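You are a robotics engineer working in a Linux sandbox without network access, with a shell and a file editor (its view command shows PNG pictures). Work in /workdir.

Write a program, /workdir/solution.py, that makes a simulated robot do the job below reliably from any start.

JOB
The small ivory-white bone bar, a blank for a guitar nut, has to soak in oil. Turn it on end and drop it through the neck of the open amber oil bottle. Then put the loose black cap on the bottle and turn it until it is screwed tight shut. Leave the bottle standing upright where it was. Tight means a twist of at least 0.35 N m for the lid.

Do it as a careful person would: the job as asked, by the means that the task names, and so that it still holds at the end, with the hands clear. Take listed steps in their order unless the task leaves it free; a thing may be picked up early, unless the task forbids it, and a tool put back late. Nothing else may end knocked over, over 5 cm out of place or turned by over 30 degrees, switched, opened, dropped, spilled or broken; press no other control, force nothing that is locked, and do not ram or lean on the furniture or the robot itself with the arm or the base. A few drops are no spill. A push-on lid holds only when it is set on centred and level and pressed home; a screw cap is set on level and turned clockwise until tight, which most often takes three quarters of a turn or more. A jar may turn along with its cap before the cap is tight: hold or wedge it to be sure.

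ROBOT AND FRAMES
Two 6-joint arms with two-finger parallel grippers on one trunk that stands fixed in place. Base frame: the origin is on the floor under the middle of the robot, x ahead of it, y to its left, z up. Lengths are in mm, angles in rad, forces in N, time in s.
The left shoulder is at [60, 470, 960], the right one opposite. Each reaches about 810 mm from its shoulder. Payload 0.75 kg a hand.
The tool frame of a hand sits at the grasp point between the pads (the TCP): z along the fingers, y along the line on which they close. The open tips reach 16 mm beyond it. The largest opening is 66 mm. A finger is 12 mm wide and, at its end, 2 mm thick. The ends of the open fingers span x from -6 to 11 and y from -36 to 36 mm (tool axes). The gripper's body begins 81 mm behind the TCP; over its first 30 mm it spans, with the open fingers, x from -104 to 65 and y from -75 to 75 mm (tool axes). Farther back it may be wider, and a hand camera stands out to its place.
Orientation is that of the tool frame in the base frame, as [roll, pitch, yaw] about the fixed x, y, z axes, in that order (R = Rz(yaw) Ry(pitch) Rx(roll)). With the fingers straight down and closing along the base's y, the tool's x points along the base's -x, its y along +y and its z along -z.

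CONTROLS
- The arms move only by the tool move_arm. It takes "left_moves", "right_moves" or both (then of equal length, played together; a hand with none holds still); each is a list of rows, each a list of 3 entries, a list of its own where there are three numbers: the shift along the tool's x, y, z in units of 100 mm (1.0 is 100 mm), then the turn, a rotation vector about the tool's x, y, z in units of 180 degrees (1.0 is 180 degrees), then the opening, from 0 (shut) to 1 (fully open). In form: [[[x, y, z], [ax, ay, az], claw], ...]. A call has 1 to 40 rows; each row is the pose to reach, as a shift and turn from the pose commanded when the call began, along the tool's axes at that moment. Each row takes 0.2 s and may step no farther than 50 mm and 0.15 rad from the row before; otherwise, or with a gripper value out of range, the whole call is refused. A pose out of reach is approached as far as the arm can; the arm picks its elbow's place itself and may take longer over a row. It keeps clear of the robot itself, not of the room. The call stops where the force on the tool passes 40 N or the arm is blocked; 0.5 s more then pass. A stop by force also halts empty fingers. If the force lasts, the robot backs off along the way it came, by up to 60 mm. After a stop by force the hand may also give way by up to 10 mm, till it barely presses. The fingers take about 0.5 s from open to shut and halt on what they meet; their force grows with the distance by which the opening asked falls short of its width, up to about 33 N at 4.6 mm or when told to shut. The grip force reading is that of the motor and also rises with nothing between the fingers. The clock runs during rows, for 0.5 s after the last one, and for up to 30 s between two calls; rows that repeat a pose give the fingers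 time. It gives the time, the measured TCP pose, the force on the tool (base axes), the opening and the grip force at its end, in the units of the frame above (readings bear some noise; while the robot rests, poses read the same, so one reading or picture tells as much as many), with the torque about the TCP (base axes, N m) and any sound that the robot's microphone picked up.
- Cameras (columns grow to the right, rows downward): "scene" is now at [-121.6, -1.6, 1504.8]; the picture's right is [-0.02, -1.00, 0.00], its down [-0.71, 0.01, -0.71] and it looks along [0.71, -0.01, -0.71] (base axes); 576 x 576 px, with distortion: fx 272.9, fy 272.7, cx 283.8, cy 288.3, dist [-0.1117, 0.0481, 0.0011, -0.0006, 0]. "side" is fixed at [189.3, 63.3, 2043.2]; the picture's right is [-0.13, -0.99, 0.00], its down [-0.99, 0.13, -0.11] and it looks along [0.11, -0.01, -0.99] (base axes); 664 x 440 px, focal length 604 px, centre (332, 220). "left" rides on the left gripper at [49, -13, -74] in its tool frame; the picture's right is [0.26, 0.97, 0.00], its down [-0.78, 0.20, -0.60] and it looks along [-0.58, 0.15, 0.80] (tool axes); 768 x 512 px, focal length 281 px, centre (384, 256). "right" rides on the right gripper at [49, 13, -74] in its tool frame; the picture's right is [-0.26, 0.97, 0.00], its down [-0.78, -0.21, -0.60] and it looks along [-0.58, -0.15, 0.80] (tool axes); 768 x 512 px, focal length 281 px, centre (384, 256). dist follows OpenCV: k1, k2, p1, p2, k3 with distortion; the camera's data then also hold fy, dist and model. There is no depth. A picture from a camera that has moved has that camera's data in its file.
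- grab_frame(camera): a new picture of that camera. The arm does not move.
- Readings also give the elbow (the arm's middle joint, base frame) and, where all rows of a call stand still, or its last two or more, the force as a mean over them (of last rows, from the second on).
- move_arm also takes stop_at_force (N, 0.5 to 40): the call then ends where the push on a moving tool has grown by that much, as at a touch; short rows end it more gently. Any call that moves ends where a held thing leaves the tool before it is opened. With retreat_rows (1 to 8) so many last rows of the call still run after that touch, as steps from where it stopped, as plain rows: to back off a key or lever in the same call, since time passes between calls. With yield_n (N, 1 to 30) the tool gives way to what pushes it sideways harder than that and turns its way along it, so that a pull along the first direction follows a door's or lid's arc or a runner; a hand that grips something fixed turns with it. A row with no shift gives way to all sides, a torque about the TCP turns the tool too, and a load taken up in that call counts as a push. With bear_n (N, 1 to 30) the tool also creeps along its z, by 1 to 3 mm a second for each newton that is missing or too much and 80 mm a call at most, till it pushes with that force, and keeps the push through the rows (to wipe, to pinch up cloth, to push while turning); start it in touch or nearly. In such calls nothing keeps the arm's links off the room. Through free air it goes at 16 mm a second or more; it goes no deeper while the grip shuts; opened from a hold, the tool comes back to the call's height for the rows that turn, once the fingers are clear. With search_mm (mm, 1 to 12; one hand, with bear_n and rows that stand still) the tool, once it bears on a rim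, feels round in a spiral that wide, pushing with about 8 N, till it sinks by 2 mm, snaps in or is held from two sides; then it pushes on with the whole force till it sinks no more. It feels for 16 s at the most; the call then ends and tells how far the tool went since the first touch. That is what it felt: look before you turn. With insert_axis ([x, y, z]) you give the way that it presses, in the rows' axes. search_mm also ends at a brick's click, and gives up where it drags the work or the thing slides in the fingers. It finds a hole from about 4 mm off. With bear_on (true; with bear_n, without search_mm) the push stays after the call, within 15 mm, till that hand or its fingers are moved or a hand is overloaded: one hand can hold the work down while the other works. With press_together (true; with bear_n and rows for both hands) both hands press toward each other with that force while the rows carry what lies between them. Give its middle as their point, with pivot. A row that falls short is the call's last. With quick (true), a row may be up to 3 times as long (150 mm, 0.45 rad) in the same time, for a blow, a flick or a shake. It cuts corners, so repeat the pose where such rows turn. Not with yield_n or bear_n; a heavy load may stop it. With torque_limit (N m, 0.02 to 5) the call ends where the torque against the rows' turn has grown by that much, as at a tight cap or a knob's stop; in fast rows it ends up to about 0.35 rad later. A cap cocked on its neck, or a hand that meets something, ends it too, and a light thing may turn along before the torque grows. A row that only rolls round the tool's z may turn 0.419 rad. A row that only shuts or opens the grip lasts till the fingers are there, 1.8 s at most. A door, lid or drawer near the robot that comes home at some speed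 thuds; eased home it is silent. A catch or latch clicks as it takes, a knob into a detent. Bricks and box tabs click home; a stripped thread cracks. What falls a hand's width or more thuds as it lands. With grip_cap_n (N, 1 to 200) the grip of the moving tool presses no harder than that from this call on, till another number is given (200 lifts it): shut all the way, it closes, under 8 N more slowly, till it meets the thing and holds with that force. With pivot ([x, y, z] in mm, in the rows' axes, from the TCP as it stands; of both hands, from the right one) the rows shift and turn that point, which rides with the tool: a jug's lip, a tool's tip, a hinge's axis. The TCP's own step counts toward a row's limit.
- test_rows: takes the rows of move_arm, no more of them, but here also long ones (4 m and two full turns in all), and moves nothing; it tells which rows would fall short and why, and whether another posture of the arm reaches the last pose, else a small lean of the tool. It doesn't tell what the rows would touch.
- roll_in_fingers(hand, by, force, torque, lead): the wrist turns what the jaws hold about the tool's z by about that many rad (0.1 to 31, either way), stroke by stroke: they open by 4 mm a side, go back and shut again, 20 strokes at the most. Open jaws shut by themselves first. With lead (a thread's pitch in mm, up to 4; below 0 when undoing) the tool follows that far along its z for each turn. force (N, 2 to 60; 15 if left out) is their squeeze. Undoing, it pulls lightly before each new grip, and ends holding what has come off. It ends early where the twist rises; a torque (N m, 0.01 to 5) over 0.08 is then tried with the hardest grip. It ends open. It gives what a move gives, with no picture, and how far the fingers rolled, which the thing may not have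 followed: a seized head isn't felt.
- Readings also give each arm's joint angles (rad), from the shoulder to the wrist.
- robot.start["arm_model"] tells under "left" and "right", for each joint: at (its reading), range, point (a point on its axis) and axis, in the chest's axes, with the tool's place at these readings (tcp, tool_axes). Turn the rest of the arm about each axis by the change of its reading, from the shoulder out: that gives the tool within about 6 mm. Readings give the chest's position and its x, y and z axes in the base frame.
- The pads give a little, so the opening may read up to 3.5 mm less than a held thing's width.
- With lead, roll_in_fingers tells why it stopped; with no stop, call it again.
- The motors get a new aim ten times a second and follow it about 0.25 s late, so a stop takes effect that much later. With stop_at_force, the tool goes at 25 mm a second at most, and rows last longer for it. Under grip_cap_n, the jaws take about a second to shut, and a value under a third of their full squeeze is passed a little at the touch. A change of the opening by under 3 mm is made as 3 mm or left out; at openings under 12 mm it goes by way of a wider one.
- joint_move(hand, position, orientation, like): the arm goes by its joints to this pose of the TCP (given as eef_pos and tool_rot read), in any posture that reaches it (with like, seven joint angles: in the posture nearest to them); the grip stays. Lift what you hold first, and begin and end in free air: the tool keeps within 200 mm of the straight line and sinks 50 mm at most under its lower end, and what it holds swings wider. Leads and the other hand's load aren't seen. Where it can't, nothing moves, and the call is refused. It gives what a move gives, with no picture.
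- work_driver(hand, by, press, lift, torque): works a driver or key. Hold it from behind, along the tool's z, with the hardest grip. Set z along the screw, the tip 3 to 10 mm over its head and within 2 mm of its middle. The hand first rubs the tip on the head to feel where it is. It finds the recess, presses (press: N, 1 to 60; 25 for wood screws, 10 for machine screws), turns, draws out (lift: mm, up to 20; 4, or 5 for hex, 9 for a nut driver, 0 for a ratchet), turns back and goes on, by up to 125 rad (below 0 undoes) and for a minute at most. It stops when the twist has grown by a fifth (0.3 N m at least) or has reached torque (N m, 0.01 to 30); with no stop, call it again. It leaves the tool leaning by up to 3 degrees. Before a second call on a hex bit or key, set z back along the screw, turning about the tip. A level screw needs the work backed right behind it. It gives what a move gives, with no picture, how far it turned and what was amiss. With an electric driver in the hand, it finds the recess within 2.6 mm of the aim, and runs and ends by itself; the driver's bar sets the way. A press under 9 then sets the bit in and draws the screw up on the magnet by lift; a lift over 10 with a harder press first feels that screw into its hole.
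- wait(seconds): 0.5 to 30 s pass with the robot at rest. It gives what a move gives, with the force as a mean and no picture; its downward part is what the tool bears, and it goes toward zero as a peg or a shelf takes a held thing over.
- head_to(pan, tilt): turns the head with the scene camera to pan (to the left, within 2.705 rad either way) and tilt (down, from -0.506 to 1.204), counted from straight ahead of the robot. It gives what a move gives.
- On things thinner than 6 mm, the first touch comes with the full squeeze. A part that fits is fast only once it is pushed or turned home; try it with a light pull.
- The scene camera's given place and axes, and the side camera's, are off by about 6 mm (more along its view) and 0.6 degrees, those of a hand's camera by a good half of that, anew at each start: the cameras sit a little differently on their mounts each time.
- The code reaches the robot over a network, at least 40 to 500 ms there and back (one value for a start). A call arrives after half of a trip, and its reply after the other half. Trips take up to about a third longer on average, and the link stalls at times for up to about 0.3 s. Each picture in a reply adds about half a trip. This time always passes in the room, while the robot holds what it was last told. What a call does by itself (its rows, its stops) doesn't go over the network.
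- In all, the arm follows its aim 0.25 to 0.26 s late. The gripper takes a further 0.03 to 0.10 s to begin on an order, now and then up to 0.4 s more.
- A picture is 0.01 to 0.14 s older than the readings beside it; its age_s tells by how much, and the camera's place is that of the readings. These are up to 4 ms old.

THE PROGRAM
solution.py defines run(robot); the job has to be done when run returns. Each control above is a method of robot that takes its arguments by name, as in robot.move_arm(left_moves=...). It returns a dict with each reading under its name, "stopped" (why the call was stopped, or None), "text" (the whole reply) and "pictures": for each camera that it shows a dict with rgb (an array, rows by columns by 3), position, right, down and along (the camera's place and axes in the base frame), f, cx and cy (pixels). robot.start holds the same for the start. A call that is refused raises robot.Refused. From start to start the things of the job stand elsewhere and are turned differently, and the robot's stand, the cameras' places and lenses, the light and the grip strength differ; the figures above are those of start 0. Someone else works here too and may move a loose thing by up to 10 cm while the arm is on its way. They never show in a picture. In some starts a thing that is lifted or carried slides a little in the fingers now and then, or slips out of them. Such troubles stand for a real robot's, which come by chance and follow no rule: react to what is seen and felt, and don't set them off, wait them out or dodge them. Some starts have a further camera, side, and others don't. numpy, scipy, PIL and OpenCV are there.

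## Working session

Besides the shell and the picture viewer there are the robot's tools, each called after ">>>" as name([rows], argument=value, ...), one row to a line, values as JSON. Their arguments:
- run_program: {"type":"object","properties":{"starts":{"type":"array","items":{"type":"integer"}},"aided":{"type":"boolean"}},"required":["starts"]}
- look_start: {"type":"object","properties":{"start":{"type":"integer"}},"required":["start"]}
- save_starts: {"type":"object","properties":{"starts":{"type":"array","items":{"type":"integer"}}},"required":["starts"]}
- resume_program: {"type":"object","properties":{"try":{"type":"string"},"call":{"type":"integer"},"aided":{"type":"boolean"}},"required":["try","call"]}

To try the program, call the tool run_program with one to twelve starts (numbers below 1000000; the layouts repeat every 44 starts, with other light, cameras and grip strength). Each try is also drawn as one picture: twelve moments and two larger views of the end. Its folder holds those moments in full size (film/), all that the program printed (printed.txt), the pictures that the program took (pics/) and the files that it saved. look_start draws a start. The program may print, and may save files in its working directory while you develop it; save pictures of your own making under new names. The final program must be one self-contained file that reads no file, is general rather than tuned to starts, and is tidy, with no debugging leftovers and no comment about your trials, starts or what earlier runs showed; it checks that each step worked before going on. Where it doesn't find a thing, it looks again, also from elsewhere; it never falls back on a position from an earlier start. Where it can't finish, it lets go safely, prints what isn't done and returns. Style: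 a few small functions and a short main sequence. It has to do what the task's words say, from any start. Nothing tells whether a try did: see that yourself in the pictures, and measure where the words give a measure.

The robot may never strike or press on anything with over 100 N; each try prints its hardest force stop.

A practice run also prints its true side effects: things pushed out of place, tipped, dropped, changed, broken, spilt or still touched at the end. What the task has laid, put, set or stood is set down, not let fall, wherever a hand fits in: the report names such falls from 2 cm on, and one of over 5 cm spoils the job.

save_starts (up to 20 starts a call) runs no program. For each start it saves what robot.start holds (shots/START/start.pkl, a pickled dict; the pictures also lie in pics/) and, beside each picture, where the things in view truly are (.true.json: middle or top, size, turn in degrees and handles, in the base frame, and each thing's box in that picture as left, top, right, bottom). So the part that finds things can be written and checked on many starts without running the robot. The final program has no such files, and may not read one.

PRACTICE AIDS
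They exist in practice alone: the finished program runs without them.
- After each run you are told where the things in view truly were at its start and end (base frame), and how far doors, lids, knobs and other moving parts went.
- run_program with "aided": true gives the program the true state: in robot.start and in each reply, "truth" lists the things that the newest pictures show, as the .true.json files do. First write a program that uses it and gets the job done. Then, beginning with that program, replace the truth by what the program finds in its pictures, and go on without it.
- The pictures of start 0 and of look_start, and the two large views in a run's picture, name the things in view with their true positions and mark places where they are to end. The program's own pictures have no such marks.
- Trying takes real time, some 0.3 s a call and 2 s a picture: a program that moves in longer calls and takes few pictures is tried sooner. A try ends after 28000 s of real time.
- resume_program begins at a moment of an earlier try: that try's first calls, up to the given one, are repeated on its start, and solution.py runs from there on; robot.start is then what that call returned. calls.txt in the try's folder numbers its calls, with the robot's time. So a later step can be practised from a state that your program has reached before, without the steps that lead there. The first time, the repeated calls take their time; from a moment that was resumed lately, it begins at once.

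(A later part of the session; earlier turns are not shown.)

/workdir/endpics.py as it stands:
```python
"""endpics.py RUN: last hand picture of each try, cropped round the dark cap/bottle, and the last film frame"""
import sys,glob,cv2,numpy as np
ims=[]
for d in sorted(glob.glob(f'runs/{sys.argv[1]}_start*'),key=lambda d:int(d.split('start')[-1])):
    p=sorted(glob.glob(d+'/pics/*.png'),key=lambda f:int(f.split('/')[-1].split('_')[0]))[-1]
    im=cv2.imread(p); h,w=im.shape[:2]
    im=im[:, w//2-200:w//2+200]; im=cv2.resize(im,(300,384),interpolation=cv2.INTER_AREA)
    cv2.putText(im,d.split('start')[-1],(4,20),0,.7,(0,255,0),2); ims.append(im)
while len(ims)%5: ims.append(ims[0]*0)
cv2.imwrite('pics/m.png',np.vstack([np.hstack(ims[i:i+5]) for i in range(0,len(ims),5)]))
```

>>> run_program(starts=[208829,780461,170706,824026,445639,808660,261465,149453,839389,824446,845155,803524], aided=false)

```text
start 208829: the program ran to its end; ended at 557 s after 310 calls; force stops 0; side effects: none; picture: runs/036_start208829/film.png
truly, at the start (base frame, mm): bone nut blank middle [550.0, 148.0, 904.0], turned -80.0 degrees; fretboard oil bottle middle [484.0, 33.0, 964.0], turned 163.0 degrees; mahogany offcut middle [310.0, 488.0, 933.0], turned -135.0 degrees; blue pencil middle [446.0, 407.0, 906.0], turned -162.0 degrees; inner handscrew handle middle [495.0, 457.0, 927.0], turned to -0.0 degrees (shut 0.0, open 360.0); spiral notepad middle [491.0, 515.0, 905.0], turned -156.0 degrees; loose ebony fretboard middle [481.0, 602.0, 912.0], turned -177.0 degrees; fret spacing card middle [399.0, 298.0, 902.0], turned -152.0 degrees; blue masking tape roll middle [551.0, 372.0, 971.0], turned -90.0 degrees; wooden handscrew clamp middle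 [533.0, 414.0, 925.0], turned -153.0 degrees; green bench mat middle [466.0, 617.0, 901.0], turned -90.0 degrees; small glue bottle middle [492.0, 644.0, 911.0], turned -178.0 degrees; handscrew jaw middle [569.0, 376.0, 925.0], turned to -0.0 degrees (shut -12.0, open 38.0); guitar neck middle [344.0, 786.0, 976.0], turned 18.0 degrees; outer handscrew handle middle [577.0, 295.0, 926.0], turned to -0.0 degrees (shut 0.0, open 360.0); black eraser middle [583.0, 654.0, 914.0], turned -84.0 degrees
truly, at the end (base frame, mm): bone nut blank middle [490.0, 47.0, 926.0], turned -107.0 degrees; fretboard oil bottle middle [488.0, 37.0, 964.0], turned 165.0 degrees; mahogany offcut middle [310.0, 488.0, 933.0], turned -135.0 degrees; blue pencil middle [446.0, 407.0, 906.0], turned -162.0 degrees; inner handscrew handle middle [495.0, 457.0, 927.0], turned to -0.0 degrees (shut 0.0, open 360.0); spiral notepad middle [491.0, 515.0, 905.0], turned -156.0 degrees; loose ebony fretboard middle [481.0, 602.0, 912.0], turned -177.0 degrees; fret spacing card middle [399.0, 298.0, 902.0], turned -152.0 degrees; blue masking tape roll middle [551.0, 372.0, 971.0], turned -90.0 degrees; wooden handscrew clamp middle [533.0, 414.0, 925.0], turned -153.0 degrees; green bench mat middle [466.0, 617.0, 901.0], turned -90.0 degrees; small glue bottle middle [492.0, 644.0, 911.0], turned -178.0 degrees; handscrew jaw middle [569.0, 376.0, 925.0], turned to -0.0 degrees (shut -12.0, open 38.0); guitar neck middle [344.0, 786.0, 976.0], turned 18.0 degrees; outer handscrew handle middle [577.0, 295.0, 926.0], turned to -0.0 degrees (shut 0.0, open 360.0); black eraser middle [583.0, 654.0, 914.0], turned -84.0 degrees
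truly, parts that move: inner handscrew handle turns from 0 (shut) to 360 (open) degrees: -0 at the start, -0 to -0 on the way, -0 at the end; handscrew jaw turns from -12 (shut) to 38 (open) degrees: -0 at the start, -0 to -0 on the way, -0 at the end; outer handscrew handle turns from 0 (shut) to 360 (open) degrees: -0 at the start, -0 to -0 on the way, -0 at the end; blue bar clamp pad slides from 0 (shut) to 25 (open) mm: -0 at the start, -0 to -0 on the way, -0 at the end; blue bar clamp jaw slides from 0 (shut) to 420 (open) mm: 0 at the start, 0 to 0 on the way, 0 at the end; blue bar clamp handle turns from 0 (shut) to 360 (open) degrees: -0 at the start, -0 to -0 on the way, -0 at the end; grey bar clamp handle turns from 0 (shut) to 360 (open) degrees: 0 at the start, 0 to 0 on the way, 0 at the end; grey bar clamp jaw slides from 0 (shut) to 420 (open) mm: 0 at the start, 0 to 0 on the way, 0 at the end
Done.

start 780461: the program ran to its end; ended at 576 s after 291 calls; force stops 0; side effects: none; picture: runs/036_start780461/film.png
truly, at the start (base frame, mm): bone nut blank middle [426.0, 157.0, 904.0], turned -35.0 degrees; fretboard oil bottle middle [400.0, -102.0, 964.0], turned 112.0 degrees; mahogany offcut middle [360.0, 488.0, 933.0], turned -135.0 degrees; blue pencil middle [496.0, 407.0, 906.0], turned -162.0 degrees; inner handscrew handle middle [545.0, 457.0, 927.0], turned to -0.0 degrees (shut 0.0, open 360.0); fret spacing card middle [449.0, 298.0, 902.0], turned -152.0 degrees; spiral notepad middle [541.0, 515.0, 905.0], turned -156.0 degrees; loose ebony fretboard middle [531.0, 602.0, 912.0], turned -177.0 degrees; green bench mat middle [517.0, 617.0, 901.0], turned -90.0 degrees; wooden handscrew clamp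 middle [583.0, 414.0, 925.0], turned -153.0 degrees; blue masking tape roll middle [601.0, 372.0, 971.0], turned -90.0 degrees; guitar neck middle [394.0, 786.0, 976.0], turned 18.0 degrees; small glue bottle middle [542.0, 643.0, 911.0], turned -178.0 degrees; lid middle [510.0, -120.0, 908.0], turned -90.0 degrees; handscrew jaw middle [619.0, 376.0, 925.0], turned to -0.0 degrees (shut -12.0, open 38.0); outer handscrew handle middle [627.0, 294.0, 926.0], turned to -0.0 degrees (shut 0.0, open 360.0)
truly, at the end (base frame, mm): bone nut blank middle [398.0, -107.0, 926.0], turned -100.0 degrees; fretboard oil bottle middle [403.0, -105.0, 964.0], turned 112.0 degrees; mahogany offcut middle [360.0, 488.0, 933.0], turned -135.0 degrees; blue pencil middle [496.0, 407.0, 906.0], turned -162.0 degrees; inner handscrew handle middle [545.0, 457.0, 927.0], turned to -0.0 degrees (shut 0.0, open 360.0); fret spacing card middle [449.0, 298.0, 902.0], turned -152.0 degrees; spiral notepad middle [541.0, 515.0, 905.0], turned -156.0 degrees; loose ebony fretboard middle [531.0, 602.0, 912.0], turned -177.0 degrees; green bench mat middle [517.0, 617.0, 901.0], turned -90.0 degrees; wooden handscrew clamp middle [583.0, 414.0, 925.0], turned -153.0 degrees; blue masking tape roll middle [601.0, 372.0, 971.0], turned -90.0 degrees; guitar neck middle [394.0, 786.0, 976.0], turned 18.0 degrees; small glue bottle middle [542.0, 643.0, 911.0], turned -178.0 degrees; lid middle [403.0, -105.0, 1024.0], turned -27.0 degrees; handscrew jaw middle [619.0, 376.0, 925.0], turned to -0.0 degrees (shut -12.0, open 38.0); outer handscrew handle middle [627.0, 294.0, 926.0], turned to -0.0 degrees (shut 0.0, open 360.0)
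truly, parts that move: inner handscrew handle turns from 0 (shut) to 360 (open) degrees: -0 at the start, -0 to -0 on the way, -0 at the end; handscrew jaw turns from -12 (shut) to 38 (open) degrees: -0 at the start, -0 to -0 on the way, -0 at the end; outer handscrew handle turns from 0 (shut) to 360 (open) degrees: -0 at the start, -0 to -0 on the way, -0 at the end; blue bar clamp pad slides from 0 (shut) to 25 (open) mm: -0 at the start, -0 to -0 on the way, -0 at the end; blue bar clamp jaw slides from 0 (shut) to 420 (open) mm: 0 at the start, 0 to 0 on the way, 0 at the end; blue bar clamp handle turns from 0 (shut) to 360 (open) degrees: -0 at the start, -0 to -0 on the way, -0 at the end; grey bar clamp handle turns from 0 (shut) to 360 (open) degrees: 0 at the start, 0 to 0 on the way, 0 at the end; grey bar clamp jaw slides from 0 (shut) to 420 (open) mm: 0 at the start, 0 to 0 on the way, 0 at the end
Done.

start 170706: the program ran to its end; ended at 572 s after 275 calls; force stops 0; side effects: none; picture: runs/036_start170706/film.png
truly, at the start (base frame, mm): bone nut blank middle [317.0, 197.0, 904.0], turned 163.0 degrees; fretboard oil bottle middle [302.0, 78.0, 964.0], turned -114.0 degrees; fret spacing card middle [399.0, 348.0, 902.0], turned -152.0 degrees; blue masking tape roll middle [551.0, 422.0, 971.0], turned -90.0 degrees; outer handscrew handle middle [577.0, 345.0, 926.0], turned to -0.0 degrees (shut 0.0, open 360.0); blue pencil middle [446.0, 457.0, 906.0], turned -162.0 degrees; mahogany offcut middle [310.0, 538.0, 933.0], turned -135.0 degrees; lid middle [460.0, -70.0, 908.0], turned -90.0 degrees
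truly, at the end (base frame, mm): bone nut blank middle [300.0, 78.0, 926.0], turned 159.0 degrees; fretboard oil bottle middle [302.0, 76.0, 964.0], turned -115.0 degrees; mahogany offcut middle [310.0, 538.0, 933.0], turned -135.0 degrees; blue pencil middle [446.0, 457.0, 906.0], turned -162.0 degrees; fret spacing card middle [399.0, 348.0, 902.0], turned -152.0 degrees; inner handscrew handle middle [495.0, 507.0, 927.0], turned to -0.0 degrees (shut 0.0, open 360.0); blue masking tape roll middle [551.0, 422.0, 971.0], turned -90.0 degrees; wooden handscrew clamp middle [533.0, 464.0, 925.0], turned -153.0 degrees; spiral notepad middle [491.0, 565.0, 905.0], turned -156.0 degrees; loose ebony fretboard middle [481.0, 652.0, 912.0], turned -177.0 degrees; handscrew jaw middle [569.0, 426.0, 925.0], turned to -0.0 degrees (shut -12.0, open 38.0); green bench mat middle [466.0, 667.0, 901.0], turned -90.0 degrees; outer handscrew handle middle [577.0, 345.0, 926.0], turned to -0.0 degrees (shut 0.0, open 360.0); small glue bottle middle [492.0, 694.0, 911.0], turned -178.0 degrees; lid middle [302.0, 76.0, 1024.0], turned -25.0 degrees; guitar neck middle [344.0, 836.0, 976.0], turned 18.0 degrees
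truly, parts that move: outer handscrew handle turns from 0 (shut) to 360 (open) degrees: -0 at the start, -0 to -0 on the way, -0 at the end; handscrew jaw turns from -12 (shut) to 38 (open) degrees: -0 at the start, -0 to -0 on the way, -0 at the end; blue bar clamp pad slides from 0 (shut) to 25 (open) mm: -0 at the start, -0 to -0 on the way, -0 at the end; inner handscrew handle turns from 0 (shut) to 360 (open) degrees: -0 at the start, -0 to -0 on the way, -0 at the end; blue bar clamp jaw slides from 0 (shut) to 420 (open) mm: 0 at the start, 0 to 0 on the way, 0 at the end; blue bar clamp handle turns from 0 (shut) to 360 (open) degrees: -0 at the start, -0 to -0 on the way, -0 at the end; grey bar clamp handle turns from 0 (shut) to 360 (open) degrees: 0 at the start, 0 to 0 on the way, 0 at the end
Done.

start 824026: the program ran to its end; ended at 633 s after 280 calls; force stops 0; side effects: none; picture: runs/036_start824026/film.png
truly, at the start (base frame, mm): bone nut blank middle [372.0, 177.0, 904.0], turned 103.0 degrees; fretboard oil bottle middle [396.0, 99.0, 964.0], turned -57.0 degrees; mahogany offcut middle [310.0, 488.0, 933.0], turned -135.0 degrees; blue pencil middle [446.0, 407.0, 906.0], turned -162.0 degrees; inner handscrew handle middle [495.0, 457.0, 927.0], turned to -0.0 degrees (shut 0.0, open 360.0); spiral notepad middle [491.0, 515.0, 905.0], turned -156.0 degrees; loose ebony fretboard middle [481.0, 602.0, 912.0], turned -177.0 degrees; fret spacing card middle [399.0, 298.0, 902.0], turned -152.0 degrees; blue masking tape roll middle [551.0, 372.0, 971.0], turned -90.0 degrees; wooden handscrew clamp middle [533.0, 414.0, 925.0], turned -153.0 degrees; green bench mat middle [466.0, 617.0, 901.0], turned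 -90.0 degrees; small glue bottle middle [492.0, 644.0, 911.0], turned -178.0 degrees; handscrew jaw middle [569.0, 376.0, 925.0], turned to -0.0 degrees (shut -12.0, open 38.0); guitar neck middle [344.0, 786.0, 976.0], turned 18.0 degrees; outer handscrew handle middle [577.0, 295.0, 926.0], turned to -0.0 degrees (shut 0.0, open 360.0); black eraser middle [583.0, 654.0, 914.0], turned -84.0 degrees
truly, at the end (base frame, mm): bone nut blank middle [399.0, 92.0, 921.0], turned 154.0 degrees; fretboard oil bottle middle [399.0, 92.0, 964.0], turned -56.0 degrees; mahogany offcut middle [310.0, 488.0, 933.0], turned -135.0 degrees; blue pencil middle [446.0, 407.0, 906.0], turned -162.0 degrees; inner handscrew handle middle [495.0, 457.0, 927.0], turned to -0.0 degrees (shut 0.0, open 360.0); spiral notepad middle [491.0, 515.0, 905.0], turned -156.0 degrees; loose ebony fretboard middle [481.0, 602.0, 912.0], turned -177.0 degrees; fret spacing card middle [399.0, 298.0, 902.0], turned -152.0 degrees; blue masking tape roll middle [551.0, 372.0, 971.0], turned -90.0 degrees; wooden handscrew clamp middle [533.0, 414.0, 925.0], turned -153.0 degrees; green bench mat middle [466.0, 617.0, 901.0], turned -90.0 degrees; small glue bottle middle [492.0, 644.0, 911.0], turned -178.0 degrees; handscrew jaw middle [569.0, 376.0, 925.0], turned to -0.0 degrees (shut -12.0, open 38.0); guitar neck middle [344.0, 786.0, 976.0], turned 18.0 degrees; outer handscrew handle middle [577.0, 295.0, 926.0], turned to -0.0 degrees (shut 0.0, open 360.0); black eraser middle [583.0, 654.0, 914.0], turned -84.0 degrees
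truly, parts that move: inner handscrew handle turns from 0 (shut) to 360 (open) degrees: -0 at the start, -0 to -0 on the way, -0 at the end; handscrew jaw turns from -12 (shut) to 38 (open) degrees: -0 at the start, -0 to -0 on the way, -0 at the end; outer handscrew handle turns from 0 (shut) to 360 (open) degrees: -0 at the start, -0 to -0 on the way, -0 at the end; blue bar clamp pad slides from 0 (shut) to 25 (open) mm: -0 at the start, -0 to -0 on the way, -0 at the end; blue bar clamp jaw slides from 0 (shut) to 420 (open) mm: 0 at the start, 0 to 0 on the way, 0 at the end; blue bar clamp handle turns from 0 (shut) to 360 (open) degrees: -0 at the start, -0 to -0 on the way, -0 at the end; grey bar clamp handle turns from 0 (shut) to 360 (open) degrees: 0 at the start, 0 to 0 on the way, 0 at the end
Done.

start 445639: the program ran to its end; ended at 548 s after 281 calls; force stops 0; side effects: none; picture: runs/036_start445639/film.png
truly, at the start (base frame, mm): bone nut blank middle [555.0, 92.0, 904.0], turned -12.0 degrees; fretboard oil bottle middle [394.0, -5.0, 964.0], turned 104.0 degrees; mahogany offcut middle [310.0, 438.0, 933.0], turned -135.0 degrees; loose ebony fretboard middle [481.0, 552.0, 912.0], turned -177.0 degrees; inner handscrew handle middle [495.0, 407.0, 927.0], turned to -0.0 degrees (shut 0.0, open 360.0); blue pencil middle [446.0, 357.0, 906.0], turned -162.0 degrees; spiral notepad middle [491.0, 465.0, 905.0], turned -156.0 degrees; green bench mat middle [466.0, 567.0, 901.0], turned -90.0 degrees; guitar neck middle [344.0, 736.0, 976.0], turned 18.0 degrees; small glue bottle middle [492.0, 594.0, 911.0], turned -178.0 degrees; wooden handscrew clamp middle [533.0, 364.0, 925.0], turned -153.0 degrees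; blue masking tape roll middle [551.0, 322.0, 971.0], turned -90.0 degrees; fret spacing card middle [399.0, 248.0, 902.0], turned -152.0 degrees; handscrew jaw middle [569.0, 326.0, 925.0], turned to -0.0 degrees (shut -12.0, open 38.0); black eraser middle [583.0, 604.0, 914.0], turned -84.0 degrees; try square middle [586.0, 558.0, 911.0], turned -73.0 degrees
truly, at the end (base frame, mm): bone nut blank middle [395.0, -6.0, 926.0], turned -63.0 degrees; fretboard oil bottle middle [397.0, -12.0, 964.0], turned 95.0 degrees; mahogany offcut middle [310.0, 438.0, 933.0], turned -135.0 degrees; loose ebony fretboard middle [481.0, 552.0, 912.0], turned -177.0 degrees; inner handscrew handle middle [495.0, 407.0, 927.0], turned to -0.0 degrees (shut 0.0, open 360.0); blue pencil middle [446.0, 357.0, 906.0], turned -162.0 degrees; spiral notepad middle [491.0, 465.0, 905.0], turned -156.0 degrees; green bench mat middle [466.0, 567.0, 901.0], turned -90.0 degrees; guitar neck middle [344.0, 736.0, 976.0], turned 18.0 degrees; small glue bottle middle [492.0, 594.0, 911.0], turned -178.0 degrees; wooden handscrew clamp middle [533.0, 364.0, 925.0], turned -153.0 degrees; blue masking tape roll middle [551.0, 322.0, 971.0], turned -90.0 degrees; fret spacing card middle [399.0, 248.0, 902.0], turned -152.0 degrees; handscrew jaw middle [569.0, 326.0, 925.0], turned to -0.0 degrees (shut -12.0, open 38.0); black eraser middle [583.0, 604.0, 914.0], turned -84.0 degrees; try square middle [586.0, 558.0, 911.0], turned -73.0 degrees
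truly, parts that move: inner handscrew handle turns from 0 (shut) to 360 (open) degrees: -0 at the start, -0 to -0 on the way, -0 at the end; handscrew jaw turns from -12 (shut) to 38 (open) degrees: -0 at the start, -0 to -0 on the way, -0 at the end; outer handscrew handle turns from 0 (shut) to 360 (open) degrees: -0 at the start, -0 to -0 on the way, -0 at the end; blue bar clamp pad slides from 0 (shut) to 25 (open) mm: -0 at the start, -0 to -0 on the way, -0 at the end; blue bar clamp jaw slides from 0 (shut) to 420 (open) mm: 0 at the start, 0 to 0 on the way, 0 at the end; blue bar clamp handle turns from 0 (shut) to 360 (open) degrees: -0 at the start, -0 to -0 on the way, -0 at the end
Done.

start 808660: the program ran to its end; ended at 745 s after 381 calls; force stops 1, the hardest at 40 N; side effects: none; picture: runs/036_start808660/film.png
truly, at the start (base frame, mm): bone nut blank middle [413.0, -260.0, 904.0], turned 3.0 degrees; fretboard oil bottle middle [342.0, -188.0, 964.0], turned -99.0 degrees; outer handscrew handle middle [423.0, -495.0, 926.0], turned to -0.0 degrees (shut 0.0, open 360.0); lid middle [540.0, -80.0, 908.0], turned 90.0 degrees; blue masking tape roll middle [449.0, -572.0, 971.0], turned 90.0 degrees
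truly, at the end (base frame, mm): bone nut blank middle [344.0, -192.0, 921.0], turned -24.0 degrees; fretboard oil bottle middle [344.0, -191.0, 964.0], turned -93.0 degrees; blue masking tape roll middle [449.0, -572.0, 971.0], turned 90.0 degrees; outer handscrew handle middle [423.0, -495.0, 926.0], turned to -0.0 degrees (shut 0.0, open 360.0); handscrew jaw middle [431.0, -576.0, 925.0], turned to -0.0 degrees (shut -12.0, open 38.0); lid middle [344.0, -191.0, 1024.0], turned 57.0 degrees; wooden handscrew clamp middle [467.0, -614.0, 925.0], turned 27.0 degrees; inner handscrew handle middle [505.0, -657.0, 927.0], turned to -0.0 degrees (shut 0.0, open 360.0); steel hook rule middle [375.0, -745.0, 907.0], turned -20.0 degrees; blue pencil middle [554.0, -607.0, 906.0], turned 18.0 degrees; fret spacing card middle [601.0, -498.0, 902.0], turned 28.0 degrees; spiral notepad middle [509.0, -715.0, 905.0], turned 24.0 degrees
truly, parts that move: outer handscrew handle turns from 0 (shut) to 360 (open) degrees: -0 at the start, -0 to -0 on the way, -0 at the end; handscrew jaw turns from -12 (shut) to 38 (open) degrees: -0 at the start, -0 to -0 on the way, -0 at the end; inner handscrew handle turns from 0 (shut) to 360 (open) degrees: -0 at the start, -0 to -0 on the way, -0 at the end
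Could not drop the bar into the bottle: the right arm stopped in row 2 (right hand): the force on the tool passed its limit at 40 N (the readings are from after the stop); the commanded pose is now the measured one.
Done.

start 261465: the program ran to its end; ended at 599 s after 289 calls; force stops 0; side effects: none; picture: runs/036_start261465/film.png
truly, at the start (base frame, mm): bone nut blank middle [528.0, -48.0, 904.0], turned 41.0 degrees; fretboard oil bottle middle [628.0, 132.0, 964.0], turned -45.0 degrees; mahogany offcut middle [310.0, 488.0, 933.0], turned -135.0 degrees; blue pencil middle [446.0, 407.0, 906.0], turned -162.0 degrees; inner handscrew handle middle [495.0, 457.0, 927.0], turned to -0.0 degrees (shut 0.0, open 360.0); spiral notepad middle [491.0, 515.0, 905.0], turned -156.0 degrees; fret spacing card middle [399.0, 298.0, 902.0], turned -152.0 degrees; loose ebony fretboard middle [481.0, 602.0, 912.0], turned -177.0 degrees; blue masking tape roll middle [551.0, 372.0, 971.0], turned -90.0 degrees; wooden handscrew clamp middle [533.0, 414.0, 925.0], turned -153.0 degrees; green bench mat middle [466.0, 617.0, 901.0], turned -90.0 degrees; small glue bottle middle [492.0, 644.0, 911.0], turned -178.0 degrees; handscrew jaw middle [569.0, 376.0, 925.0], turned to -0.0 degrees (shut -12.0, open 38.0); guitar neck middle [344.0, 786.0, 976.0], turned 18.0 degrees; outer handscrew handle middle [577.0, 295.0, 926.0], turned to -0.0 degrees (shut 0.0, open 360.0); black eraser middle [583.0, 654.0, 914.0], turned -84.0 degrees
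truly, at the end (base frame, mm): bone nut blank middle [622.0, 129.0, 926.0], turned 79.0 degrees; fretboard oil bottle middle [626.0, 130.0, 964.0], turned -54.0 degrees; mahogany offcut middle [310.0, 488.0, 933.0], turned -135.0 degrees; blue pencil middle [446.0, 407.0, 906.0], turned -162.0 degrees; inner handscrew handle middle [495.0, 457.0, 927.0], turned to -0.0 degrees (shut 0.0, open 360.0); spiral notepad middle [491.0, 515.0, 905.0], turned -156.0 degrees; fret spacing card middle [399.0, 298.0, 902.0], turned -152.0 degrees; loose ebony fretboard middle [481.0, 602.0, 912.0], turned -177.0 degrees; blue masking tape roll middle [551.0, 372.0, 971.0], turned -90.0 degrees; wooden handscrew clamp middle [533.0, 414.0, 925.0], turned -153.0 degrees; green bench mat middle [466.0, 617.0, 901.0], turned -90.0 degrees; small glue bottle middle [492.0, 644.0, 911.0], turned -178.0 degrees; handscrew jaw middle [569.0, 376.0, 925.0], turned to -0.0 degrees (shut -12.0, open 38.0); guitar neck middle [344.0, 786.0, 976.0], turned 18.0 degrees; outer handscrew handle middle [577.0, 295.0, 926.0], turned to -0.0 degrees (shut 0.0, open 360.0); black eraser middle [583.0, 654.0, 914.0], turned -84.0 degrees
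truly, parts that move: inner handscrew handle turns from 0 (shut) to 360 (open) degrees: -0 at the start, -0 to -0 on the way, -0 at the end; handscrew jaw turns from -12 (shut) to 38 (open) degrees: -0 at the start, -0 to -0 on the way, -0 at the end; outer handscrew handle turns from 0 (shut) to 360 (open) degrees: -0 at the start, -0 to -0 on the way, -0 at the end; blue bar clamp pad slides from 0 (shut) to 25 (open) mm: -0 at the start, -0 to -0 on the way, -0 at the end; blue bar clamp jaw slides from 0 (shut) to 420 (open) mm: 0 at the start, 0 to 0 on the way, 0 at the end; blue bar clamp handle turns from 0 (shut) to 360 (open) degrees: -0 at the start, -0 to -0 on the way, -0 at the end
Done.

start 149453: the program ran to its end; ended at 527 s after 284 calls; force stops 0; side effects: none; picture: runs/036_start149453/film.png
truly, at the start (base frame, mm): bone nut blank middle [504.0, 44.0, 904.0], turned 90.0 degrees; fretboard oil bottle middle [573.0, 64.0, 964.0], turned 120.0 degrees; mahogany offcut middle [310.0, 488.0, 933.0], turned -135.0 degrees; blue pencil middle [446.0, 407.0, 906.0], turned -162.0 degrees; inner handscrew handle middle [495.0, 457.0, 927.0], turned to -0.0 degrees (shut 0.0, open 360.0); spiral notepad middle [491.0, 515.0, 905.0], turned -156.0 degrees; fret spacing card middle [399.0, 298.0, 902.0], turned -152.0 degrees; loose ebony fretboard middle [481.0, 602.0, 912.0], turned -177.0 degrees; blue masking tape roll middle [551.0, 372.0, 971.0], turned -90.0 degrees; wooden handscrew clamp middle [533.0, 414.0, 925.0], turned -153.0 degrees; green bench mat middle [466.0, 617.0, 901.0], turned -90.0 degrees; small glue bottle middle [492.0, 644.0, 911.0], turned -178.0 degrees; handscrew jaw middle [569.0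, 376.0, 925.0], turned to -0.0 degrees (shut -12.0, open 38.0); guitar neck middle [344.0, 786.0, 976.0], turned 18.0 degrees; outer handscrew handle middle [577.0, 295.0, 926.0], turned to -0.0 degrees (shut 0.0, open 360.0); black eraser middle [583.0, 654.0, 914.0], turned -84.0 degrees
truly, at the end (base frame, mm): bone nut blank middle [572.0, 67.0, 925.0], turned -41.0 degrees; fretboard oil bottle middle [577.0, 59.0, 964.0], turned 119.0 degrees; mahogany offcut middle [310.0, 488.0, 933.0], turned -135.0 degrees; blue pencil middle [446.0, 407.0, 906.0], turned -162.0 degrees; inner handscrew handle middle [495.0, 457.0, 927.0], turned to -0.0 degrees (shut 0.0, open 360.0); spiral notepad middle [491.0, 515.0, 905.0], turned -156.0 degrees; fret spacing card middle [399.0, 298.0, 902.0], turned -152.0 degrees; loose ebony fretboard middle [481.0, 602.0, 912.0], turned -177.0 degrees; blue masking tape roll middle [551.0, 372.0, 971.0], turned -90.0 degrees; wooden handscrew clamp middle [533.0, 414.0, 925.0], turned -153.0 degrees; green bench mat middle [466.0, 617.0, 901.0], turned -90.0 degrees; small glue bottle middle [492.0, 644.0, 911.0], turned -178.0 degrees; handscrew jaw middle [569.0, 376.0, 925.0], turned to -0.0 degrees (shut -12.0, open 38.0); guitar neck middle [344.0, 786.0, 976.0], turned 18.0 degrees; outer handscrew handle middle [577.0, 295.0, 926.0], turned to -0.0 degrees (shut 0.0, open 360.0); black eraser middle [583.0, 654.0, 914.0], turned -84.0 degrees
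truly, parts that move: inner handscrew handle turns from 0 (shut) to 360 (open) degrees: -0 at the start, -0 to -0 on the way, -0 at the end; handscrew jaw turns from -12 (shut) to 38 (open) degrees: -0 at the start, -0 to -0 on the way, -0 at the end; outer handscrew handle turns from 0 (shut) to 360 (open) degrees: -0 at the start, -0 to -0 on the way, -0 at the end; blue bar clamp pad slides from 0 (shut) to 25 (open) mm: -0 at the start, -0 to -0 on the way, -0 at the end; blue bar clamp jaw slides from 0 (shut) to 420 (open) mm: 0 at the start, 0 to 0 on the way, 0 at the end; blue bar clamp handle turns from 0 (shut) to 360 (open) degrees: -0 at the start, -0 to -0 on the way, -0 at the end
Done.

start 839389: the program ran to its end; ended at 695 s after 322 calls; force stops 0; side effects: none; picture: runs/036_start839389/film.png
truly, at the start (base frame, mm): bone nut blank middle [386.0, 63.0, 904.0], turned -40.0 degrees; fretboard oil bottle middle [473.0, 5.0, 964.0], turned 22.0 degrees; mahogany offcut middle [310.0, 488.0, 933.0], turned -135.0 degrees; blue pencil middle [446.0, 407.0, 906.0], turned -162.0 degrees; inner handscrew handle middle [495.0, 457.0, 927.0], turned to -0.0 degrees (shut 0.0, open 360.0); spiral notepad middle [491.0, 515.0, 905.0], turned -156.0 degrees; fret spacing card middle [399.0, 298.0, 902.0], turned -152.0 degrees; loose ebony fretboard middle [481.0, 602.0, 912.0], turned -177.0 degrees; blue masking tape roll middle [551.0, 372.0, 971.0], turned -90.0 degrees; wooden handscrew clamp middle [533.0, 414.0, 925.0], turned -153.0 degrees; green bench mat middle [466.0, 617.0, 901.0], turned -90.0 degrees; small glue bottle middle [492.0, 644.0, 911.0], turned -178.0 degrees; handscrew jaw middle [569.0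, 376.0, 925.0], turned to -0.0 degrees (shut -12.0, open 38.0); guitar neck middle [344.0, 786.0, 976.0], turned 18.0 degrees; outer handscrew handle middle [577.0, 295.0, 926.0], turned to -0.0 degrees (shut 0.0, open 360.0); black eraser middle [583.0, 654.0, 914.0], turned -84.0 degrees
truly, at the end (base frame, mm): bone nut blank middle [474.0, 2.0, 926.0], turned -146.0 degrees; fretboard oil bottle middle [477.0, 3.0, 964.0], turned 10.0 degrees; mahogany offcut middle [310.0, 488.0, 933.0], turned -135.0 degrees; blue pencil middle [446.0, 407.0, 906.0], turned -162.0 degrees; inner handscrew handle middle [495.0, 457.0, 927.0], turned to -0.0 degrees (shut 0.0, open 360.0); spiral notepad middle [491.0, 515.0, 905.0], turned -156.0 degrees; fret spacing card middle [399.0, 298.0, 902.0], turned -152.0 degrees; loose ebony fretboard middle [481.0, 602.0, 912.0], turned -177.0 degrees; blue masking tape roll middle [551.0, 372.0, 971.0], turned -90.0 degrees; wooden handscrew clamp middle [533.0, 414.0, 925.0], turned -153.0 degrees; green bench mat middle [466.0, 617.0, 901.0], turned -90.0 degrees; small glue bottle middle [492.0, 644.0, 911.0], turned -178.0 degrees; handscrew jaw middle [569.0, 376.0, 925.0], turned to -0.0 degrees (shut -12.0, open 38.0); guitar neck middle [344.0, 786.0, 976.0], turned 18.0 degrees; outer handscrew handle middle [577.0, 295.0, 926.0], turned to -0.0 degrees (shut 0.0, open 360.0); black eraser middle [583.0, 654.0, 914.0], turned -84.0 degrees
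truly, parts that move: inner handscrew handle turns from 0 (shut) to 360 (open) degrees: -0 at the start, -0 to -0 on the way, -0 at the end; handscrew jaw turns from -12 (shut) to 38 (open) degrees: -0 at the start, -0 to -0 on the way, -0 at the end; outer handscrew handle turns from 0 (shut) to 360 (open) degrees: -0 at the start, -0 to -0 on the way, -0 at the end; blue bar clamp pad slides from 0 (shut) to 25 (open) mm: -0 at the start, -0 to -0 on the way, -0 at the end; blue bar clamp jaw slides from 0 (shut) to 420 (open) mm: 0 at the start, 0 to 0 on the way, 0 at the end; blue bar clamp handle turns from 0 (shut) to 360 (open) degrees: -0 at the start, -0 to -0 on the way, -0 at the end; grey bar clamp pad slides from 0 (shut) to 25 (open) mm: 0 at the start, 0 to 0 on the way, 0 at the end; grey bar clamp jaw slides from 0 (shut) to 420 (open) mm: 0 at the start, 0 to 0 on the way, 0 at the end
Could not drop the bar into the bottle: the bar is no longer where it was.
Done.

start 824446: the program ran to its end; ended at 616 s after 300 calls; force stops 0; side effects: none; picture: runs/036_start824446/film.png
truly, at the start (base frame, mm): bone nut blank middle [337.0, 78.0, 904.0], turned 179.0 degrees; fretboard oil bottle middle [542.0, -112.0, 964.0], turned 105.0 degrees; mahogany offcut middle [310.0, 438.0, 933.0], turned -135.0 degrees; loose ebony fretboard middle [481.0, 552.0, 912.0], turned -177.0 degrees; inner handscrew handle middle [495.0, 407.0, 927.0], turned to -0.0 degrees (shut 0.0, open 360.0); blue pencil middle [446.0, 357.0, 906.0], turned -162.0 degrees; spiral notepad middle [491.0, 465.0, 905.0], turned -156.0 degrees; green bench mat middle [466.0, 567.0, 901.0], turned -90.0 degrees; guitar neck middle [344.0, 736.0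, 976.0], turned 18.0 degrees; wooden handscrew clamp middle [533.0, 364.0, 925.0], turned -153.0 degrees; small glue bottle middle [492.0, 594.0, 911.0], turned -178.0 degrees; blue masking tape roll middle [551.0, 322.0, 971.0], turned -90.0 degrees; fret spacing card middle [399.0, 248.0, 902.0], turned -152.0 degrees; handscrew jaw middle [569.0, 326.0, 925.0], turned to -0.0 degrees (shut -12.0, open 38.0); black eraser middle [583.0, 604.0, 914.0], turned -84.0 degrees; try square middle [586.0, 558.0, 911.0], turned -73.0 degrees
truly, at the end (base frame, mm): bone nut blank middle [547.0, -106.0, 921.0], turned 178.0 degrees; fretboard oil bottle middle [547.0, -107.0, 964.0], turned 92.0 degrees; mahogany offcut middle [310.0, 438.0, 933.0], turned -135.0 degrees; inner handscrew handle middle [495.0, 407.0, 927.0], turned to -0.0 degrees (shut 0.0, open 360.0); loose ebony fretboard middle [481.0, 552.0, 912.0], turned -177.0 degrees; blue pencil middle [446.0, 357.0, 906.0], turned -162.0 degrees; spiral notepad middle [491.0, 465.0, 905.0], turned -156.0 degrees; green bench mat middle [466.0, 567.0, 901.0], turned -90.0 degrees; guitar neck middle [344.0, 736.0, 976.0], turned 18.0 degrees; wooden handscrew clamp middle [533.0, 364.0, 925.0], turned -153.0 degrees; small glue bottle middle [492.0, 594.0, 911.0], turned -178.0 degrees; blue masking tape roll middle [551.0, 322.0, 971.0], turned -90.0 degrees; fret spacing card middle [399.0, 248.0, 902.0], turned -152.0 degrees; handscrew jaw middle [569.0, 326.0, 925.0], turned to -0.0 degrees (shut -12.0, open 38.0); black eraser middle [583.0, 604.0, 914.0], turned -84.0 degrees; try square middle [586.0, 558.0, 911.0], turned -73.0 degrees
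truly, parts that move: inner handscrew handle turns from 0 (shut) to 360 (open) degrees: -0 at the start, -0 to -0 on the way, -0 at the end; handscrew jaw turns from -12 (shut) to 38 (open) degrees: -0 at the start, -0 to -0 on the way, -0 at the end; outer handscrew handle turns from 0 (shut) to 360 (open) degrees: -0 at the start, -0 to -0 on the way, -0 at the end; blue bar clamp pad slides from 0 (shut) to 25 (open) mm: -0 at the start, -0 to -0 on the way, -0 at the end; blue bar clamp jaw slides from 0 (shut) to 420 (open) mm: 0 at the start, 0 to 0 on the way, 0 at the end; blue bar clamp handle turns from 0 (shut) to 360 (open) degrees: -0 at the start, -0 to -0 on the way, -0 at the end
Done.

start 845155: the program ran to its end; ended at 799 s after 457 calls; force stops 0; side effects: none; picture: runs/036_start845155/film.png
truly, at the start (base frame, mm): bone nut blank middle [419.0, 168.0, 904.0], turned -73.0 degrees; fretboard oil bottle middle [456.0, 73.0, 964.0], turned -23.0 degrees; fret spacing card middle [399.0, 298.0, 902.0], turned -152.0 degrees; blue masking tape roll middle [551.0, 372.0, 971.0], turned -90.0 degrees; mahogany offcut middle [310.0, 488.0, 933.0], turned -135.0 degrees; blue pencil middle [446.0, 407.0, 906.0], turned -162.0 degrees; outer handscrew handle middle [577.0, 295.0, 926.0], turned to -0.0 degrees (shut 0.0, open 360.0); wooden handscrew clamp middle [533.0, 414.0, 925.0], turned -153.0 degrees; inner handscrew handle middle [495.0, 457.0, 927.0], turned to -0.0 degrees (shut 0.0, open 360.0); handscrew jaw middle [569.0, 376.0, 925.0], turned to -0.0 degrees (shut -12.0, open 38.0)
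truly, at the end (base frame, mm): bone nut blank middle [454.0, 76.0, 926.0], turned -177.0 degrees; fretboard oil bottle middle [458.0, 75.0, 964.0], turned -19.0 degrees; mahogany offcut middle [310.0, 488.0, 933.0], turned -135.0 degrees; blue pencil middle [446.0, 407.0, 906.0], turned -162.0 degrees; inner handscrew handle middle [495.0, 457.0, 927.0], turned to -0.0 degrees (shut 0.0, open 360.0); spiral notepad middle [491.0, 515.0, 905.0], turned -156.0 degrees; fret spacing card middle [399.0, 298.0, 902.0], turned -152.0 degrees; loose ebony fretboard middle [481.0, 602.0, 912.0], turned -177.0 degrees; blue masking tape roll middle [551.0, 372.0, 971.0], turned -90.0 degrees; wooden handscrew clamp middle [533.0, 414.0, 925.0], turned -153.0 degrees; green bench mat middle [466.0, 617.0, 901.0], turned -90.0 degrees; small glue bottle middle [492.0, 644.0, 911.0], turned -178.0 degrees; handscrew jaw middle [569.0, 376.0, 925.0], turned to -0.0 degrees (shut -12.0, open 38.0); guitar neck middle [344.0, 786.0, 976.0], turned 18.0 degrees; outer handscrew handle middle [577.0, 295.0, 926.0], turned to -0.0 degrees (shut 0.0, open 360.0); black eraser middle [583.0, 654.0, 914.0], turned -84.0 degrees
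truly, parts that move: outer handscrew handle turns from 0 (shut) to 360 (open) degrees: -0 at the start, -0 to -0 on the way, -0 at the end; inner handscrew handle turns from 0 (shut) to 360 (open) degrees: -0 at the start, -0 to -0 on the way, -0 at the end; handscrew jaw turns from -12 (shut) to 38 (open) degrees: -0 at the start, -0 to -0 on the way, -0 at the end; blue bar clamp pad slides from 0 (shut) to 25 (open) mm: -0 at the start, -0 to -0 on the way, -0 at the end; blue bar clamp jaw slides from 0 (shut) to 420 (open) mm: 0 at the start, 0 to 0 on the way, 0 at the end; blue bar clamp handle turns from 0 (shut) to 360 (open) degrees: -0 at the start, -0 to -0 on the way, -0 at the end; grey bar clamp handle turns from 0 (shut) to 360 (open) degrees: 0 at the start, 0 to 0 on the way, 0 at the end; grey bar clamp jaw slides from 0 (shut) to 420 (open) mm: 0 at the start, 0 to 0 on the way, 0 at the end
Could not put the cap on: the cap keeps meeting the bottle's rim.
Done.

start 803524: the program ran to its end; ended at 651 s after 314 calls; force stops 0; side effects: none; picture: runs/036_start803524/film.png
truly, at the start (base frame, mm): bone nut blank middle [397.0, -167.0, 904.0], turned 85.0 degrees; fretboard oil bottle middle [345.0, -57.0, 964.0], turned 22.0 degrees; lid middle [540.0, -80.0, 908.0], turned 90.0 degrees; outer handscrew handle middle [423.0, -495.0, 926.0], turned to -0.0 degrees (shut 0.0, open 360.0)
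truly, at the end (base frame, mm): bone nut blank middle [348.0, -58.0, 918.0], turned -140.0 degrees; fretboard oil bottle middle [348.0, -58.0, 964.0], turned 11.0 degrees; blue masking tape roll middle [449.0, -572.0, 971.0], turned 90.0 degrees; outer handscrew handle middle [423.0, -495.0, 926.0], turned to -0.0 degrees (shut 0.0, open 360.0); handscrew jaw middle [431.0, -576.0, 925.0], turned to -0.0 degrees (shut -12.0, open 38.0); wooden handscrew clamp middle [467.0, -614.0, 925.0], turned 27.0 degrees; inner handscrew handle middle [505.0, -657.0, 927.0], turned to -0.0 degrees (shut 0.0, open 360.0); steel hook rule middle [375.0, -745.0, 907.0], turned -20.0 degrees; blue pencil middle [554.0, -607.0, 906.0], turned 18.0 degrees; fret spacing card middle [601.0, -498.0, 902.0], turned 28.0 degrees; spiral notepad middle [509.0, -715.0, 905.0], turned 24.0 degrees; lid middle [348.0, -58.0, 1024.0], turned 163.0 degrees
truly, parts that move: outer handscrew handle turns from 0 (shut) to 360 (open) degrees: -0 at the start, -0 to -0 on the way, -0 at the end; handscrew jaw turns from -12 (shut) to 38 (open) degrees: -0 at the start, -0 to -0 on the way, -0 at the end; inner handscrew handle turns from 0 (shut) to 360 (open) degrees: -0 at the start, -0 to -0 on the way, -0 at the end
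Done.
```

```bash
cd /workdir && cmp solution.py final_v8.py && echo same && python3 endpics.py 036 && ls runs | tail -15 && cat runs/036_start808660/printed.txt | tail -30
```

```text
same
035_start841432
035_start845111
035_start90077
036_start149453
036_start170706
036_start208829
036_start261465
036_start445639
036_start780461
036_start803524
036_start808660
036_start824026
036_start824446
036_start839389
036_start845155
Could not drop the bar into the bottle: the right arm stopped in row 2 (right hand): the force on the tool passed its limit at 40 N (the readings are from after the stop); the commanded pose is now the measured one.
Done.
```

```bash
cd /workdir && wc -l runs/036_start808660/calls.txt && grep -n -i "stop\|force" runs/036_start808660/calls.txt | head -30; ls runs/036_start808660 runs/036_start808660/film; cat endpics.py
```

```text
381 runs/036_start808660/calls.txt
runs/036_start808660:
calls.txt
film
film.png
pics
printed.txt
solution.py

runs/036_start808660/film:
00_0s.png
01_23s.png
02_49s.png
03_72s.png
04_95s.png
05_156s.png
06_207s.png
07_295s.png
08_403s.png
09_500s.png
10_622s.png
11_745s.png
"""endpics.py RUN: last hand picture of each try, cropped round the dark cap/bottle, and the last film frame"""
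import sys,glob,cv2,numpy as np
ims=[]
for d in sorted(glob.glob(f'runs/{sys.argv[1]}_start*'),key=lambda d:int(d.split('start')[-1])):
    p=sorted(glob.glob(d+'/pics/*.png'),key=lambda f:int(f.split('/')[-1].split('_')[0]))[-1]
    im=cv2.imread(p); h,w=im.shape[:2]
    im=im[:, w//2-200:w//2+200]; im=cv2.resize(im,(300,384),interpolation=cv2.INTER_AREA)
    cv2.putText(im,d.split('start')[-1],(4,20),0,.7,(0,255,0),2); ims.append(im)
while len(ims)%5: ims.append(ims[0]*0)
cv2.imwrite('pics/m.png',np.vstack([np.hstack(ims[i:i+5]) for i in range(0,len(ims),5)]))
```

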